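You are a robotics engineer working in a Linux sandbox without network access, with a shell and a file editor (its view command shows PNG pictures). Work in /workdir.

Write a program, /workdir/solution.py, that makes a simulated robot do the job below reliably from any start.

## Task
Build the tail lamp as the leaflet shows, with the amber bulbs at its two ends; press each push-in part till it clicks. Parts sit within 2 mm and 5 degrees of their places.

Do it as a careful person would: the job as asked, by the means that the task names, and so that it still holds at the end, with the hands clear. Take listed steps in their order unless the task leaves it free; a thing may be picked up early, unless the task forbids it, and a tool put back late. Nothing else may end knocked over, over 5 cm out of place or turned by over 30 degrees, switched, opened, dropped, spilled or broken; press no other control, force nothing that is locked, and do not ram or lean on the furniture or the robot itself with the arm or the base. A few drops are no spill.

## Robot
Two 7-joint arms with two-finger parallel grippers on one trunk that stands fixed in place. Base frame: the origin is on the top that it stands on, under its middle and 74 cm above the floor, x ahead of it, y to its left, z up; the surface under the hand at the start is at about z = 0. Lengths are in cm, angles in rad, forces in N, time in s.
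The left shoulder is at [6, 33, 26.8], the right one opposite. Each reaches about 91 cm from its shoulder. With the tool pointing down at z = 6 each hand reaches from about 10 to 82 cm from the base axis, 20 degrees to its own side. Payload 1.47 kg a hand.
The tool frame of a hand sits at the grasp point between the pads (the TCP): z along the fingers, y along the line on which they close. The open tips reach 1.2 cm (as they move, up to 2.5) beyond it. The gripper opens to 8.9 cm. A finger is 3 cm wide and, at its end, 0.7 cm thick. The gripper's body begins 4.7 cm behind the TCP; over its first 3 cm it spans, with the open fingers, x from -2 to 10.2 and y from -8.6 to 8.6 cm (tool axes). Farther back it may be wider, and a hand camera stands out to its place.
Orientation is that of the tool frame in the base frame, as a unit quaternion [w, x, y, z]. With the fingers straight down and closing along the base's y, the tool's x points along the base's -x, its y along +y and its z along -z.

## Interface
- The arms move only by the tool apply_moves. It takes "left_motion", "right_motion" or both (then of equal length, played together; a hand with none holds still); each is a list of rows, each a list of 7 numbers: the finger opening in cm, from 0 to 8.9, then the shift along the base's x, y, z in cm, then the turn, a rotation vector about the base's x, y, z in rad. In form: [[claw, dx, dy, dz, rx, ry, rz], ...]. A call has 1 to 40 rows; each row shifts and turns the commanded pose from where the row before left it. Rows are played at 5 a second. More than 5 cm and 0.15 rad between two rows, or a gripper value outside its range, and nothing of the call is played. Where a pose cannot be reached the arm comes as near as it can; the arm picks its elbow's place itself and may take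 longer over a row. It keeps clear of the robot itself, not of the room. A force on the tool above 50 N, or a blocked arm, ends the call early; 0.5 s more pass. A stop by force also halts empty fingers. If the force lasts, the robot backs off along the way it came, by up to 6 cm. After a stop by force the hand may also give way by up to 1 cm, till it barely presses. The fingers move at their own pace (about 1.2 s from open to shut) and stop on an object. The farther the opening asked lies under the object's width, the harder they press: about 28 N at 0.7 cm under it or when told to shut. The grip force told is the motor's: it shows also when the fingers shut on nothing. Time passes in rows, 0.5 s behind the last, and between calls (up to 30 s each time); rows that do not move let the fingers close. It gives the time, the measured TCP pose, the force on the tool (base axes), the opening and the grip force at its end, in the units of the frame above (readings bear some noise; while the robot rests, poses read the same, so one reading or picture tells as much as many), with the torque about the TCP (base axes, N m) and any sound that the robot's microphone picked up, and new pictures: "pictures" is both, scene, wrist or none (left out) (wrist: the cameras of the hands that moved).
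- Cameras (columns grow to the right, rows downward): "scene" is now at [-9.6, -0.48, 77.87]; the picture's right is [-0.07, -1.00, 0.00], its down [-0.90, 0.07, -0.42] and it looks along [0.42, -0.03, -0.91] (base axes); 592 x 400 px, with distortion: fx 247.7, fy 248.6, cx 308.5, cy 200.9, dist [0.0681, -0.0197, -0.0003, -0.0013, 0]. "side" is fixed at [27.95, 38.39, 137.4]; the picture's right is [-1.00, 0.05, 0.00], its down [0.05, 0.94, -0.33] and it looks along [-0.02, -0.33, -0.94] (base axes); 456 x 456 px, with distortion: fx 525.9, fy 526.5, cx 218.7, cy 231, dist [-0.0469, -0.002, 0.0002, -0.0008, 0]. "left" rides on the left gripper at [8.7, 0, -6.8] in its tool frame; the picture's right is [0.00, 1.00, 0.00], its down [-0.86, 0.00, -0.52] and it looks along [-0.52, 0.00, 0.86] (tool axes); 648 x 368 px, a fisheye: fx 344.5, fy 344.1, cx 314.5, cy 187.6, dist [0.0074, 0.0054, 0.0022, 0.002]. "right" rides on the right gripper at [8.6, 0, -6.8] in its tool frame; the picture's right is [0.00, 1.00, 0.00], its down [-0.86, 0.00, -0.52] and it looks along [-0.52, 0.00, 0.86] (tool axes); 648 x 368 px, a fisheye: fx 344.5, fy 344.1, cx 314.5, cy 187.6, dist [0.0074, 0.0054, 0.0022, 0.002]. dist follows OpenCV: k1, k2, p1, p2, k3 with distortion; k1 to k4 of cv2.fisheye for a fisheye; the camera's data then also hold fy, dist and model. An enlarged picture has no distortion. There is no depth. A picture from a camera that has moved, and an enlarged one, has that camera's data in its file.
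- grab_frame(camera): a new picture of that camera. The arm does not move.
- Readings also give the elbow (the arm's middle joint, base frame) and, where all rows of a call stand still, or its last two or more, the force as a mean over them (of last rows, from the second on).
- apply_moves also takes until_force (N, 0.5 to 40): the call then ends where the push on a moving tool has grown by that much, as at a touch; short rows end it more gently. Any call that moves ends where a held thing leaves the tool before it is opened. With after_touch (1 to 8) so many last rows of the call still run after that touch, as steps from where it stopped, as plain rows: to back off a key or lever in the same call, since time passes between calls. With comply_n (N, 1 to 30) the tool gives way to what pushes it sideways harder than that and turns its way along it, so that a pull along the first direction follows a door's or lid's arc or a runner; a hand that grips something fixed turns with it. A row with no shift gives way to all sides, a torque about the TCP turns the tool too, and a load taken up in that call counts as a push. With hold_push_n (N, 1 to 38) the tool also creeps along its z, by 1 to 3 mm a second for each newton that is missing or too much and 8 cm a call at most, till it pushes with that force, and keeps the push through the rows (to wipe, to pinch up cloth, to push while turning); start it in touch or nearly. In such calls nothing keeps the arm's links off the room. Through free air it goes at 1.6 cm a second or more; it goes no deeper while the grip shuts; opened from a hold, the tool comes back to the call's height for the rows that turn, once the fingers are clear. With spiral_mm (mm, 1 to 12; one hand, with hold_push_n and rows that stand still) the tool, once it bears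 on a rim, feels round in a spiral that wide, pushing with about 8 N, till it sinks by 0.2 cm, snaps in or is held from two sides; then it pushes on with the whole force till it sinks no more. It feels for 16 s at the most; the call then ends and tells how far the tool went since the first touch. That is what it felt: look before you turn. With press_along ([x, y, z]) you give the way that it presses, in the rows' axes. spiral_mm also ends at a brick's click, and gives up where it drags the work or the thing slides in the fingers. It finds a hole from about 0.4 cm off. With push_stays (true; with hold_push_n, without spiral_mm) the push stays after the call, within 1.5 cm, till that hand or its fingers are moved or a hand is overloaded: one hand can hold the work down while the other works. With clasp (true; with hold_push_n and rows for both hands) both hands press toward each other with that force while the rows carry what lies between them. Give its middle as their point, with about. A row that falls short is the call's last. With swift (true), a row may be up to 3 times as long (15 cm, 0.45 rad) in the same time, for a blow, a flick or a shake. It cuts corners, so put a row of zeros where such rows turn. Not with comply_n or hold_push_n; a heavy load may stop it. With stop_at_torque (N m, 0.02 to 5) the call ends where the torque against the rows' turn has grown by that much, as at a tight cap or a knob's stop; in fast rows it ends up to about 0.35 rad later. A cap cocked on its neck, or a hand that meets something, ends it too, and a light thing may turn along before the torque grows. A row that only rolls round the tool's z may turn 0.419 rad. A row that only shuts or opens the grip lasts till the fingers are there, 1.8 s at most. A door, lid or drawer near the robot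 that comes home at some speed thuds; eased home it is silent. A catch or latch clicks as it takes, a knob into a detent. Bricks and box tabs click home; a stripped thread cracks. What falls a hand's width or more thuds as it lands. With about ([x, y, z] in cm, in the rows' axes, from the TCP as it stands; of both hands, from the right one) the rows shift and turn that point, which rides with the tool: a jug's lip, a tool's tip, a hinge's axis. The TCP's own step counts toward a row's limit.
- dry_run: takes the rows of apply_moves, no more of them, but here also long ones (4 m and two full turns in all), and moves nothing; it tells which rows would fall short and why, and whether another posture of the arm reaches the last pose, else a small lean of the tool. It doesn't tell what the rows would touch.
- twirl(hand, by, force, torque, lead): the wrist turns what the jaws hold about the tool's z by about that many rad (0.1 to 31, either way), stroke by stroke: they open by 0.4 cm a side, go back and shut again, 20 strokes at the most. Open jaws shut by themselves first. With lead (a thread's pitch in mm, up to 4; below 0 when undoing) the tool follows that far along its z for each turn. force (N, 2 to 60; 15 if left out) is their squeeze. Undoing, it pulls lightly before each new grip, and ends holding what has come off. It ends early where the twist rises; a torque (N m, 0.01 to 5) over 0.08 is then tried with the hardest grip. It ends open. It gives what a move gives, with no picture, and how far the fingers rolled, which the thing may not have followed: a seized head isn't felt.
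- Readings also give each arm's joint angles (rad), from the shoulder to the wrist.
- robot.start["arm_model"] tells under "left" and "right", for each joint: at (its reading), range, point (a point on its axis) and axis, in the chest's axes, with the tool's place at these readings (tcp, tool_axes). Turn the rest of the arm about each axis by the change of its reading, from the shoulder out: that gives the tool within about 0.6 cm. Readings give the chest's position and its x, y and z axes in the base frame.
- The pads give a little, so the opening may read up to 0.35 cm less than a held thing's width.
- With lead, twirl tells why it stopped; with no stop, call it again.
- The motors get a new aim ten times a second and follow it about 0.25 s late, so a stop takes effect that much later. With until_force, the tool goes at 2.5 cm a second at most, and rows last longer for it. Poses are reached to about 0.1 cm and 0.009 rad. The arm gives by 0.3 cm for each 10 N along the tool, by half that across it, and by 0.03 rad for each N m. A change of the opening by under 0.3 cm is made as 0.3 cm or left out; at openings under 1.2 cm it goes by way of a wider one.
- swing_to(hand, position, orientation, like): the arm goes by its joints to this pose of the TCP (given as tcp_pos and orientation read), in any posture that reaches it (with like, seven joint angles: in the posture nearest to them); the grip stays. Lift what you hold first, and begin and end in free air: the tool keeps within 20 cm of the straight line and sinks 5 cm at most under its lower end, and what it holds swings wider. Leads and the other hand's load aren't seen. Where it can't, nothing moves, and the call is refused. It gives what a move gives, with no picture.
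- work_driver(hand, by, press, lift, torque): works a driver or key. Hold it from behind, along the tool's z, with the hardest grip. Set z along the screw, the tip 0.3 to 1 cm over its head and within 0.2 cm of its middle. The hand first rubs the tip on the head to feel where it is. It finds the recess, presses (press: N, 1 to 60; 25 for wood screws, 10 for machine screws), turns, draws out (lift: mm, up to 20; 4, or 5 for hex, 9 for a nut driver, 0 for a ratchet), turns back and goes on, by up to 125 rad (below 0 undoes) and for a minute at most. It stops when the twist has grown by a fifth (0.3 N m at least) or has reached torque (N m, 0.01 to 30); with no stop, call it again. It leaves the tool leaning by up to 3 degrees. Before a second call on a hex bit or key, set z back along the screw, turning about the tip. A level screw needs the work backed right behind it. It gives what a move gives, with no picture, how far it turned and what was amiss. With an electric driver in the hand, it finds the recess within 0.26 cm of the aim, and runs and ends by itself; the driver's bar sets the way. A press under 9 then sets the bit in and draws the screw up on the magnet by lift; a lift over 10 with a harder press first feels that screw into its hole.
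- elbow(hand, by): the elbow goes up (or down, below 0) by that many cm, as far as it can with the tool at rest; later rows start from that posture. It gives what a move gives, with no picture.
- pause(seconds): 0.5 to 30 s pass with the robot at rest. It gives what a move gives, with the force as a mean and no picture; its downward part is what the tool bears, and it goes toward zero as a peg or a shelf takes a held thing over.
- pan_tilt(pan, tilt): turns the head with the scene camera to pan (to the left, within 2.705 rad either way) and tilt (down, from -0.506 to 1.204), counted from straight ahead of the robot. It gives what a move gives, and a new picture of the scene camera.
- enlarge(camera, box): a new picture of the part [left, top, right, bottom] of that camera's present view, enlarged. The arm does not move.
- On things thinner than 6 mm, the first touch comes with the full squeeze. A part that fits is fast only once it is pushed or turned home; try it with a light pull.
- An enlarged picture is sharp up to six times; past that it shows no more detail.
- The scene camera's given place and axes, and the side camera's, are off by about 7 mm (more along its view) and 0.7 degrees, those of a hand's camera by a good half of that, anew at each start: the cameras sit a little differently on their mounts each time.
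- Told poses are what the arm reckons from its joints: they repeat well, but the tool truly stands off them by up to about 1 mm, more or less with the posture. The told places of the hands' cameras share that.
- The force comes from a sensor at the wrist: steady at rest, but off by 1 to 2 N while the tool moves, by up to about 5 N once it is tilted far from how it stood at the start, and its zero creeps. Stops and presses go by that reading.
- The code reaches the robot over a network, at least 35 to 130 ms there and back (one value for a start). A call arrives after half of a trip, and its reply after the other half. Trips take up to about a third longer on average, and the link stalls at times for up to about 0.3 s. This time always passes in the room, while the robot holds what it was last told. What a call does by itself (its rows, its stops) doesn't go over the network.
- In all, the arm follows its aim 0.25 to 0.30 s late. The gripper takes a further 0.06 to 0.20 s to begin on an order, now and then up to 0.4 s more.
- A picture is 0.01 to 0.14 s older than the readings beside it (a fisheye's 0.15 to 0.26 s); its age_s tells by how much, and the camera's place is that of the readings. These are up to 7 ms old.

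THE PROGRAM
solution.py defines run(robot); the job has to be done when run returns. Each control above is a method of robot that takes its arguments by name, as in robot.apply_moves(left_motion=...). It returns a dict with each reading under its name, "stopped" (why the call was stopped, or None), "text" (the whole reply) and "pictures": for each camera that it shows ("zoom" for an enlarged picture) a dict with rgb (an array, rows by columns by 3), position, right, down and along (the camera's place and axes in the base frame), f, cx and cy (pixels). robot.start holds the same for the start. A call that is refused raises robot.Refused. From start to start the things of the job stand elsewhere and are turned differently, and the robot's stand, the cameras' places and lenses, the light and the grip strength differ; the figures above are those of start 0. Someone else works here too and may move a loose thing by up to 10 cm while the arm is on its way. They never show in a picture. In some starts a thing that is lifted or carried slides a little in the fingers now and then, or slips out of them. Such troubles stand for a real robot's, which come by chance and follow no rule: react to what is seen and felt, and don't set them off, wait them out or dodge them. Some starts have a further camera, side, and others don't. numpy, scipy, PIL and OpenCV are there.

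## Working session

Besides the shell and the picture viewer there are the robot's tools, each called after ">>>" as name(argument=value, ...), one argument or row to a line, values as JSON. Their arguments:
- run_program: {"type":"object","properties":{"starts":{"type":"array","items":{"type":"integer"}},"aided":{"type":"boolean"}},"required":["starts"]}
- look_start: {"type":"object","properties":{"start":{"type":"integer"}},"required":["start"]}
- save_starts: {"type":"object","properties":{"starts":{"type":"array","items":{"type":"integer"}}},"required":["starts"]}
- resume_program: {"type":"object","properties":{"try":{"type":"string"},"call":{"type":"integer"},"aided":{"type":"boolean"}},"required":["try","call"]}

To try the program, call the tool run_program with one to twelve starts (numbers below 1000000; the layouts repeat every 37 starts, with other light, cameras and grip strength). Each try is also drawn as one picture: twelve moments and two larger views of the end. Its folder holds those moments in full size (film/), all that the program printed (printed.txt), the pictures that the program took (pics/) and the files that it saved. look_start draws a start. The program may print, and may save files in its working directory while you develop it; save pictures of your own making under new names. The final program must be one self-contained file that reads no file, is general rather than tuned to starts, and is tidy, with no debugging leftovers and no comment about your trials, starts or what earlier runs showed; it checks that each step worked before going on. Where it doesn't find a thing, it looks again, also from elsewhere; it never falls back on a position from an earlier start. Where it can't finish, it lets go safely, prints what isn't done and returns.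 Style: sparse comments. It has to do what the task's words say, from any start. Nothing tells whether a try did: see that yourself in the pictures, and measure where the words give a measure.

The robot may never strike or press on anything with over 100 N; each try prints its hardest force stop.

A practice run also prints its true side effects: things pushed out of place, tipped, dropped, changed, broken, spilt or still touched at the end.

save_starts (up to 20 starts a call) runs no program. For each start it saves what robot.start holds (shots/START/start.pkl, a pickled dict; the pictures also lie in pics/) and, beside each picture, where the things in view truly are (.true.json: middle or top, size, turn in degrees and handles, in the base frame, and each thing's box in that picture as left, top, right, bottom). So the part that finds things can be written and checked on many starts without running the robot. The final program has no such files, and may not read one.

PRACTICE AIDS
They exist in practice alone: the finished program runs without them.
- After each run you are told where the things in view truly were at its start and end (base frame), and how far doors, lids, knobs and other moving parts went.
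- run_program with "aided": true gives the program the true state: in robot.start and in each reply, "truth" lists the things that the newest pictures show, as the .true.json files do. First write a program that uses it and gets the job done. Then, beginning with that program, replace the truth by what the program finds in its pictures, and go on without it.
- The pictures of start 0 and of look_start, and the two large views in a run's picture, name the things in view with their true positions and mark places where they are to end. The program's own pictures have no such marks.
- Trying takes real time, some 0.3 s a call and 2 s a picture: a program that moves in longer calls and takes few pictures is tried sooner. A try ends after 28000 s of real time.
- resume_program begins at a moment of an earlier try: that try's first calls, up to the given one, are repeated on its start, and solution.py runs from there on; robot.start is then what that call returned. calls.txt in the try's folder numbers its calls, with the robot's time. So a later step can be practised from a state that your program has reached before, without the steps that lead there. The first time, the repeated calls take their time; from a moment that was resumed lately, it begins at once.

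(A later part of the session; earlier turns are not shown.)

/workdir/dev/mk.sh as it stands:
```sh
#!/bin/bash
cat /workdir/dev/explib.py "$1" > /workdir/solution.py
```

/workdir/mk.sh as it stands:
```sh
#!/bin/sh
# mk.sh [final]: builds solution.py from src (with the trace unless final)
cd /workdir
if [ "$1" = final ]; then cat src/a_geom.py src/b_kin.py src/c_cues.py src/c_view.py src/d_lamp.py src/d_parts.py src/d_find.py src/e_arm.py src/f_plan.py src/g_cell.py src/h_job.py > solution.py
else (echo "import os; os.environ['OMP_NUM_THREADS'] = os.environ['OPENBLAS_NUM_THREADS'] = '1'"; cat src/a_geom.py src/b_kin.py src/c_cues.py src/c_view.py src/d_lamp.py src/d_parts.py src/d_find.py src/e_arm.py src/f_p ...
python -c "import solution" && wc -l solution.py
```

View /workdir/pics/m.png

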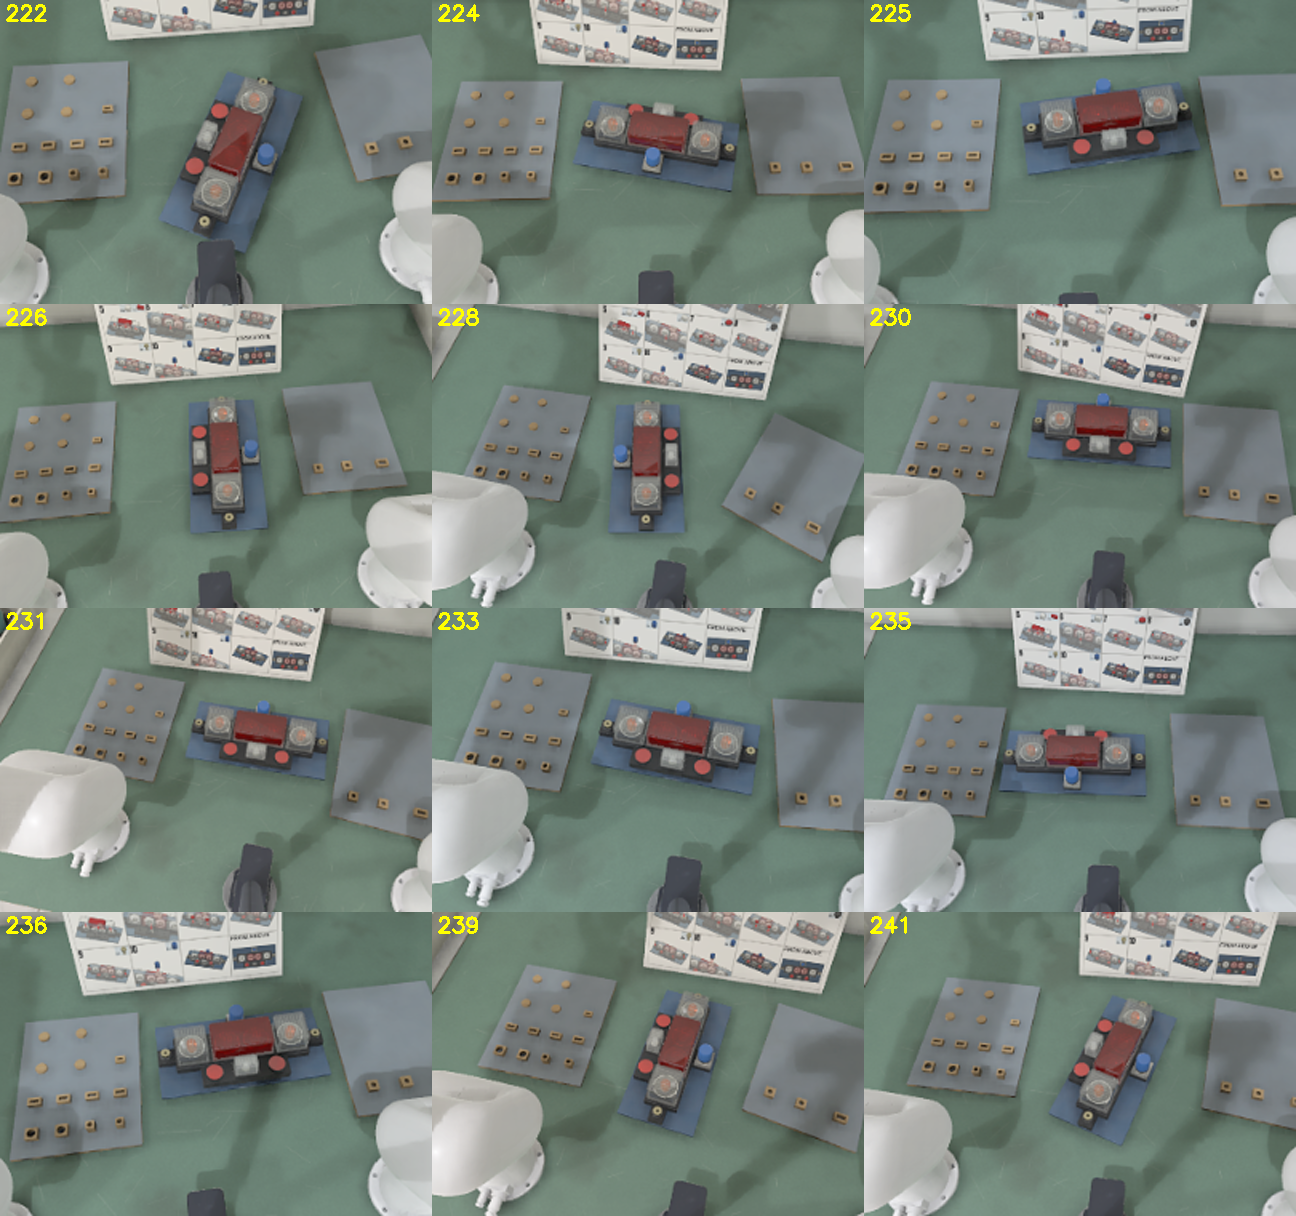

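```bash
cd /workdir && cat src/h_job.py
```

```text
# ---------------------------------------------------------------- the job

ALL_ROUND = np.radians(np.arange(-180, 180, 10))
# How the shut fingers may press: how far aside, and at what lean. Leaning, they press with a corner.
TOUCHES = [(0, 0)] + [(s * x, s * lean) for x, lean in ((0.4, 0), (0.8, 0), (1.1, 0.17), (1.1, 0.35)) for s in (1, -1)]
TAPS = [(s * x, y) for x, ys in ((0.16, [0]), (0.08, [0.14, -0.14]), (0.32, [0]), (0.24, [0.14, -0.14]))
        for y in ys for s in (1, -1)]


class Job(Cell):
    @staticmethod
    def choose(arm, terrain, planning):
        """The arm to use and its plan. The other arm is asked only if this one has no good plan, or has had trouble."""
        plans = []
        for hand in (arm, arm.other):
            plan = planning(Planner(hand, terrain))
            if plan:
                plans.append((plan[0], hand, plan[1:]))
                if plan[0] < 5 and not arm.shunned:
                    break
        return min(plans, key=lambda p: p[0], default=(0, arm, None))[1:]

    def pick(self, arm, part, grasp, width):
        kind, T = part.kind, part.pose @ grasp
        self.use(arm).rise()
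        arm.grip(width + 0.7)
        way = way_out(T)
        slow = max((move(part.pose, kind.shape.corners) @ way).max() - (move(T, arm.tips) @ way).min(), 0) + 0.6
        arm.hover(T, way, slow)
        if arm.descend(T, slow, way) > 0.35:
            raise Trouble(f"the fingers met something beside the {kind.name}", part.middle)
        arm.grip(max(width - kind.squeeze, 0))
        if not width - 0.45 < arm.width < width + 0.3 or not arm.squeezing:
            arm.grip(max(width, arm.width) + 0.7)
            raise Trouble(f"the fingers missed the {kind.name}", part.middle)
        self.loose.remove(part)
        held = inv(arm.tool) @ part.pose
        held[1, 3] -= move(held, kind.shape.middle)[1]
        arm.part, arm.span = Part(kind, held, 0.7), arm.width
        arm.rise()

    def study_hold(self, arm):
        """Measures how the part sits in the fingers, against the bare table."""
        arm.rise()
        terrain, part = self.terrain(), arm.part
        aim, radius = unit(move(inv(CAMERA), part.middle)), part.kind.shape.radius
        between = (arm.tool[:3, 3] + self.housing[:3, 3]) / 2
        for spot in terrain.spots(self.room, arm.side, between, min(1.5 * radius + 1, 6), 4):
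            stands = Planner(arm, terrain).viewpoints(spot, 22, 1, aim)
            if stands:
                arm.swing(stands[0])
                break
        self.call("pause", seconds=0.5)
        found = find_held(self.picture(arm, move(arm.tool, part.middle), radius + 1), arm, True)
        if found.score < 0.2:
            raise Trouble(f"the {part.kind.name} is not seen in the fingers")
        arm.part = found
        if hold_depth(found, arm.span) < 0.05:
            raise Trouble(f"the {part.kind.name} has slid to the fingertips")

    def set_down(self, arm, T):
        arm.hover(T)
        arm.descend(shifted(T, -0.6 * Z), 1.6)
        self.loose.append(arm.release(1.0))
        arm.rise()

    def stagings(self, arm, terrain, kind, slopes):
        """Ways in which a part may lie on open stretches of the table, with its top toward the arm first."""
        near = arm.tool[:3, 3] if arm.part else (ZONES[arm.side] + move(self.housing, Z)) / 2
        spots = terrain.spots(self.room, arm.side, near, kind.shape.radius + 2.5, 10)
        for slope in slopes:
            shares = 6 if 0 < slope < 3 else 1
            for some, share in product((spots[:5], spots[5:]), range(shares)):
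                for spot in some:
                    ends = resting(kind, spot, slope)
                    toward = ends[:, :3, 2] @ unit((SHOULDER[arm.side] - spot) * (1, 1, 0))
                    yield np.array_split(ends[np.argsort(-toward)], shares)[share]

    def put_aside(self, arm):
        """Lays the held part on the bare table, as nearly as it rests by itself."""
        part, terrain = arm.part, self.terrain()
        level = pose(R=turn(Z * (part.yaw if part.kind.round else np.round(part.yaw * 4 / TAU) * TAU / 4)))
        planner = Planner(arm, terrain)
        for raised in (0, 0.5):
            for ends in self.stagings(arm, terrain, part.kind, part.kind.rests + (0, 0.5, 1.0, 1.5, 2.2, np.pi)):
                tools = pose(Z * raised) @ ends @ level @ inv(part.pose)
                plan = planner.place(tools, arm.span)
                if plan:
                    self.set_down(arm, tools[plan[1]])
                    return
        raise Trouble(f"there is no room to put the {part.kind.name} down")

    def restage(self, arm, part, seat=None):
        """Moves a part to where it can be taken for its seat, or at least stands it up further; tells whether there is a way."""
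        kind, terrain, earlier = part.kind, self.terrain(part), part.earlier + [part.pose]
        slopes = [s for s in (*kind.rests, np.pi) if -0.35 < tilt(part.pose) - s < 1.8] or kind.rests[:1]
        present = [s for s in (*kind.rests[1:], np.pi) if abs(tilt(part.pose) - s) < 0.5][:1]

        def leads_on(planner, end):
            if any(norm((end - T)[:2, 3]) < 3 and end[:3, 2] @ T[:3, 2] > 0.9 for T in earlier):
                return False
            staged = Part(kind, shifted(end, -Z * move(end, kind.shape.corners)[:, 2].min()))
            steeper = [s for s in kind.rests if 0.1 < tilt(end) - s < 1.8]
            return (any(planner.carry(staged, resting(kind, staged.middle * (1, 1, 0), s), ALL_ROUND) for s in steeper)
                    or planner.direct(staged, self.housing @ seat))

        def staging(planner, slopes, makeshift):
            plans, next_planners = [], (planner, Planner(planner.arm.other, terrain))
            for ends in self.stagings(planner.arm, terrain, kind, slopes):
                plan = planner.carry(part, ends, ALL_ROUND, makeshift=makeshift)
                if plan:
                    useful = seat is None or any(leads_on(p, plan[3]) for p in next_planners)
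                    plans.append((plan[0] + 2 * tilt(plan[3]) + (0 if useful else self.random.uniform(20, 25)), *plan[1:]))
                    if sum(1 if p[0] < 20 else 0.08 for p in plans) > 2.5:
                        break
            return min(plans, key=lambda p: p[0], default=None)

        arm, plan = self.choose(arm, terrain, lambda planner: staging(planner, slopes, False))
        if not plan and kind.end:
            arm, plan = self.choose(arm, terrain, lambda planner: staging(planner, present, True))
        if plan:
            grasp, width, end = plan
            self.pick(arm, part, grasp, width)
            self.set_down(arm, end @ grasp)
            self.loose[-1].tries, self.loose[-1].earlier = part.tries, earlier
        return bool(plan)

    def shove(self, arm, part):
        """Pushes a part into the open with the fingertips; tells whether there is a way."""
        terrain = self.terrain()
        arm, plan = self.choose(arm, self.terrain(part), lambda planner: planner.shove(part, terrain))
        if plan:
            T, push, on_top = plan
            self.use(arm).rise()
            arm.grip(0)
            arm.hover(T)
            end = shifted(T, -0.5 * Z * on_top)
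            if bool(arm.descend(end, part.top - move(end, Z * fingertip(0))[2] + 1)) != on_top:
                raise Trouble(f"the {part.kind.name} does not lie as it was seen", part.middle)
            options = dict(hold_push_n=4, press_along=[0, 0, -1], comply_n=6) if on_top else dict(until_force=5)
            arm.rows(steps(T, shifted(T, push), 0.2, 30) + [REST], **options)
            part.pose = shifted(part.pose, 0.75 * (arm.tool - T)[:3, 3] * (1, 1, 0))
            arm.shunned.append(T)
            arm.rise()
        return bool(plan)

    def make_room(self, arm, part):
        """By turns, forgets what was taken to stand round a part, or gets it away from what keeps the fingers from it."""
        def apart(other):
            return norm(other.middle - part.middle) - other.kind.shape.radius - part.kind.shape.radius

        if part.tries % 2:
            reach = part.kind.shape.radius + 2
            patch = patch_of(part.middle[:2] - reach, part.middle[:2] + reach)[0]
            self.relief[patch] = np.minimum(self.relief[patch], TRAY_TOP)
            self.doubtful = [other for other in self.doubtful if apart(other) > 3]
            return
        if self.shove(arm, part):
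            return
        for other in sorted((p for p in self.loose if p is not part and apart(p) < 5), key=apart)[:3]:
            if self.restage(self.inspect(other)[0], other):
                return
        raise Trouble(f"the fingers find no way to the {part.kind.name}")

    def line_up(self, arm, seat, twist):
        """Brings the held part over its seat, by what the camera shows of both.

        Gives the tool's pose with the part home, and whether the fingers have room to go that far."""
        kind, lost = arm.part.kind, False
        for attempt in range(6):
            ends = seat @ (about_z(2, twist) if kind.marks else about_z(24, arm.part.yaw))
            for margin, short in product((0.15, 0), np.array([0, 0.3, 0.55]) * kind.depth):
                tools = pose(Z * short) @ self.housing @ ends @ inv(arm.part.pose)
                plan = Planner(arm, self.terrain(margin=margin), 0.25).place(tools, arm.span)
                if plan:
                    break
            else:
                raise Trouble(f"the {kind.name} cannot be fitted as it is held")
            k = plan[1]
            arm.hover(tools[k])
            self.call("pause", seconds=0.5)
            between = (move(self.housing, seat[:3, 3]) + move(arm.tool, arm.part.middle)) / 2
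            view = self.picture(arm, between, kind.shape.radius + 6)
            if attempt < 2 and find_held(view, arm, False) is not arm.part:
                self.study_hold(arm)
                continue
            covered = [(kind.shape, arm.tool @ arm.part.pose)] + [p.thing for p in self.parts]
            seen, score = refit_housing([view.without(covered, 0.1)], self.housing, seat[:3, 3])
            if score < 0.25 and not lost:
                self.refind_housing(arm)
                lost = True
                continue
            seen = seen if score > 0.25 else self.housing
            self.housing, T = flat_on_table(seen), seen @ ends[k] @ inv(arm.part.pose)
            error = difference(tools[k], shifted(T, Z * short))
            if norm(error[:3]) < 0.4 and norm(error[3:]) < 0.06:
                return T, not short
        raise Trouble(f"the {kind.name} does not line up with its seat")

    def clicked(self, kind, heard):
        """Whether the part has clicked home since that many sounds were heard. Cups and collars do not click."""
        return kind not in (CUP, COLLAR) and self.sounds[heard:][-1:] == ["snap"]

    @staticmethod
    def tap_in(arm, T, inside):
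        """Taps round the seat till a soft part sinks in; a spiral would wring it in the fingers."""
        across = unit(np.cross(T[:3, 1], Z))
        for x, y in TAPS:
            arm.rows([np.r_[0.35 * Z, 0, 0, 0], REST])
            arm.descend(shifted(T, x * across + y * np.cross(Z, across) - 0.4 * Z), arm.part.kind.depth + 0.6, pace=0.07)
            if arm.tool[2, 3] < inside:
                return

    def insert(self, arm, seat):
        """Sets the held part into its seat and lets go; tells whether it has clicked."""
        kind, heard = arm.part.kind, len(self.sounds)
        for twist in (0, 0.12, -0.12) if kind.round and kind.marks else (0, 0):
            T, roomy = self.line_up(arm, seat, twist)
            inside = T[2, 3] + min(0.5 * kind.depth, 0.45) + (0.05 if kind in (RELAY, GROMMET) else 0.16)
            if not arm.descend(shifted(T, -0.55 * Z), max(kind.depth, 0 if kind.round else 1.8) + 1.05, pace=0.1):
                continue
            if arm.tool[2, 3] > inside and kind is GROMMET:
                self.tap_in(arm, T, inside)
            elif arm.tool[2, 3] > inside:
                arm.push(8, spiral_mm=3)
            if arm.tool[2, 3] < inside and (kind not in BULBS or norm((arm.tool - T)[:2, 3]) < 0.45):
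                firm = roomy and T[2, 2] < -0.97 and kind not in (CUP, GROMMET, COLLAR)
                arm.push(kind.force if firm else 5, comply_n=2)
                arm.release()
                self.loose.append(Part(kind, self.housing @ seat))
                arm.rise()
                return self.clicked(kind, heard)
            self.study_hold(arm)
        raise Trouble(f"the {kind.name} does not find its seat")

    def press(self, arm, part, seat):
        """Presses a part with the shut fingers; tells whether it is home. One that fails to click has to be looked at again."""
        kind, heard = part.kind, len(self.sounds)
        over = pose(move(self.housing @ seat, Z * (kind.height + 0.35))) @ about_z(24)
        tools = np.concatenate([over @ pose(R=DOWN @ spin(1, lean)) @ pose((x, 0, 0.5 - fingertip(0))) for x, lean in TOUCHES])
        for _ in range(3):
            extra = np.repeat(np.square(TOUCHES) @ (0.6, 15), 24) + 0.1 * norm(tools[:, :3, 0] - arm.tool[:3, 0])
            arm, plan = self.choose(arm, self.terrain(), lambda planner: planner.place(pose(0.35 * Z) @ tools, 0, extra))
            if not plan:
                raise Trouble(f"the fingers find no way to press the {kind.name}")
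            T = tools[plan[0]]
            self.use(arm).rise()
            arm.grip(0)
            arm.hover(T)
            touched = arm.descend(shifted(T, -0.5 * Z), kind.depth + 1.6)
            in_seat = arm.tool[2, 3] < T[2, 3] + 0.6 * min(kind.depth, 1) + 0.1
            pressed = touched and in_seat and arm.push(kind.force + 2, comply_n=2)
            proud = arm.tool[2, 3] - T[2, 3]
            arm.rise()
            if self.clicked(kind, heard) or pressed or not touched:
                trusted, part.pressed = part.pressed or kind in (GROMMET, COLLAR), True
                return self.clicked(kind, heard) or trusted and abs(proud) < 0.3
            arm.shunned.append(T)
        return False

    def standing_out(self, part, seat, views):
        """How far a part that is in its seat stands out from home; None if it is not in its seat."""
        if norm(part.pose[:3, 3] - move(self.housing, seat[:3, 3])) > 1.5:
            return None
        seen, score = refit_housing([view.without([part.thing], 0.1) for view in views], self.housing, seat[:3, 3])
        off = inv((seen if score > 0.15 else self.housing) @ seat) @ part.pose
        seated = norm(off[:2, 3]) < 0.3 and off[2, 3] < 0.6 * part.kind.depth and tilt(off) < 0.17
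        return off[2, 3] + tilt(off) * part.kind.half.max() if seated else None

    def work_on(self, kind, seat):
        """One round of work toward filling a seat; tells whether it is filled."""
        if kind in self.dropped or not any(p.kind is kind for p in self.loose):
            self.search(kind)
        place = move(self.housing, seat[:3, 3])
        part = min((p for p in self.loose if p.kind is kind), key=lambda p: (norm(p.middle - place) > 4, p.tries, -p.score))
        part.tries += 1
        arm, proud, plan = self.arms_for(place)[0], 0, None
        # In its black seat, a grommet is felt better than it is seen.
        if kind is not GROMMET or part.pressed or part.tries > 2 or norm(part.pose[:3, 3] - place) > 0.4:
            arm, views = self.inspect(part)
            proud = self.standing_out(part, seat, views)
        if proud is None or proud > 0.25 and part.pressed:
            arm, plan = self.choose(arm, self.terrain(part), lambda planner: planner.direct(part, self.housing @ seat))
        if plan:
            self.pick(arm, part, *plan[:2])
            self.study_hold(arm)
            clicked, part = self.insert(arm, seat), self.loose[-1]
            home = clicked or kind is not CUP and self.press(arm, part, seat)
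        elif proud is not None:
            part.pose = self.housing @ seat
            home = kind is CUP or self.press(arm, part, seat)
        else:
            if not self.restage(arm, part, seat):
                self.make_room(arm, part)
            return False
        if home:
            self.loose.remove(part)
        return home

    def free_hands(self):
        for arm in self.arms.values():
            try:
                arm.rise()
                if arm.part:
                    self.put_aside(arm)
            except Trouble as trouble:
                print(f"Putting a part down: {trouble}.")
                if arm.part:
                    for _ in range(8):
                        if arm.descend(shifted(arm.aim, -3 * Z), 3):
                            break
                    self.loose.append(arm.release())
                arm.rise()

    def recover(self, place):
        """Notes the pose that gave trouble, empties the hands and looks again at what has changed."""
        for arm in self.arms.values():
            arm.shunned, arm.goal = arm.shunned + [arm.goal] * (arm.goal is not None), None
        for _ in range(2):
            try:
                self.free_hands()
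                if place is not None:
                    self.survey(place, 30)
                return
            except FAULTS as further:
                print(f"Recovering: {further}.")

    def persist(self, step, tries):
        for _ in range(tries):
            try:
                if step() is not False:
                    return True
            except FAULTS as trouble:
                print(f"Trying again: {trouble}.")
                self.recover(getattr(trouble, "place", None))
        return False

    def build(self):
        """Does the job, and returns what is left of it."""
        todo = [(kind, seat) for kind in LEAFLET_ORDER for seat in kind.seats]
        if not self.persist(self.get_bearings, 3):
            return todo
        for side in ("right", "left"):
            self.persist(lambda: self.survey(ZONES[side], 40, [k for k in LEAFLET_ORDER if k.side == side]), 2)
        while todo and self.persist(lambda: bool(self.work_on(*todo[0])), 30):
            self.fitted.append(Part(*todo.pop(0)))
            for arm in self.arms.values():
                arm.shunned, arm.goal = [], None
        return todo


def run(robot):
    job = Job(robot)
    left = job.build()
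    for arm in job.arms.values():
        job.persist(arm.park, 2)
    print("Not fitted: " + ", ".join(kind.name for kind, _ in left) + "." if left else "The tail lamp is built.")
```

```bash
cd /workdir && ./mk.sh final && awk 'length>130' solution.py | wc -l && (python -m pyflakes solution.py 2>&1 | head) ; grep -n "print(\|open(\|pickle\|truth\|os\.\|imwrite" solution.py | head -20; head -30 solution.py; cp solution.py /tmp/final39.py; cp -r src /tmp/bak39
```

```text
2186 solution.py
0
python3.13: No module named pyflakes
2136:                print(f"Putting a part down: {trouble}.")
2155:                print(f"Recovering: {further}.")
2163:                print(f"Trying again: {trouble}.")
2186:    print("Not fitted: " + ", ".join(kind.name for kind, _ in left) + "." if left else "The tail lamp is built.")
"""Builds the tail lamp: finds every part by fitting its shape to the pictures, then fits them in the leaflet's order."""
import copy
import re
from functools import cache
from itertools import chain, permutations, product

import cv2
import numpy as np
from scipy.spatial import ConvexHull
from scipy.spatial.transform import Rotation

X, Y, Z = np.eye(3)
TAU = 2 * np.pi
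REST = np.zeros(6)


# ---------------------------------------------------------------- geometry (cm, rad; poses are 4 x 4)

def turn(vector):
    return cv2.Rodrigues(np.asarray(vector, float))[0]


def rotvec(R):
    return Rotation.from_matrix(R).as_rotvec()


def pose(position=(0, 0, 0), R=None):
    T = np.eye(4)
    T[:3, 3] = position
    if R is not None:
```

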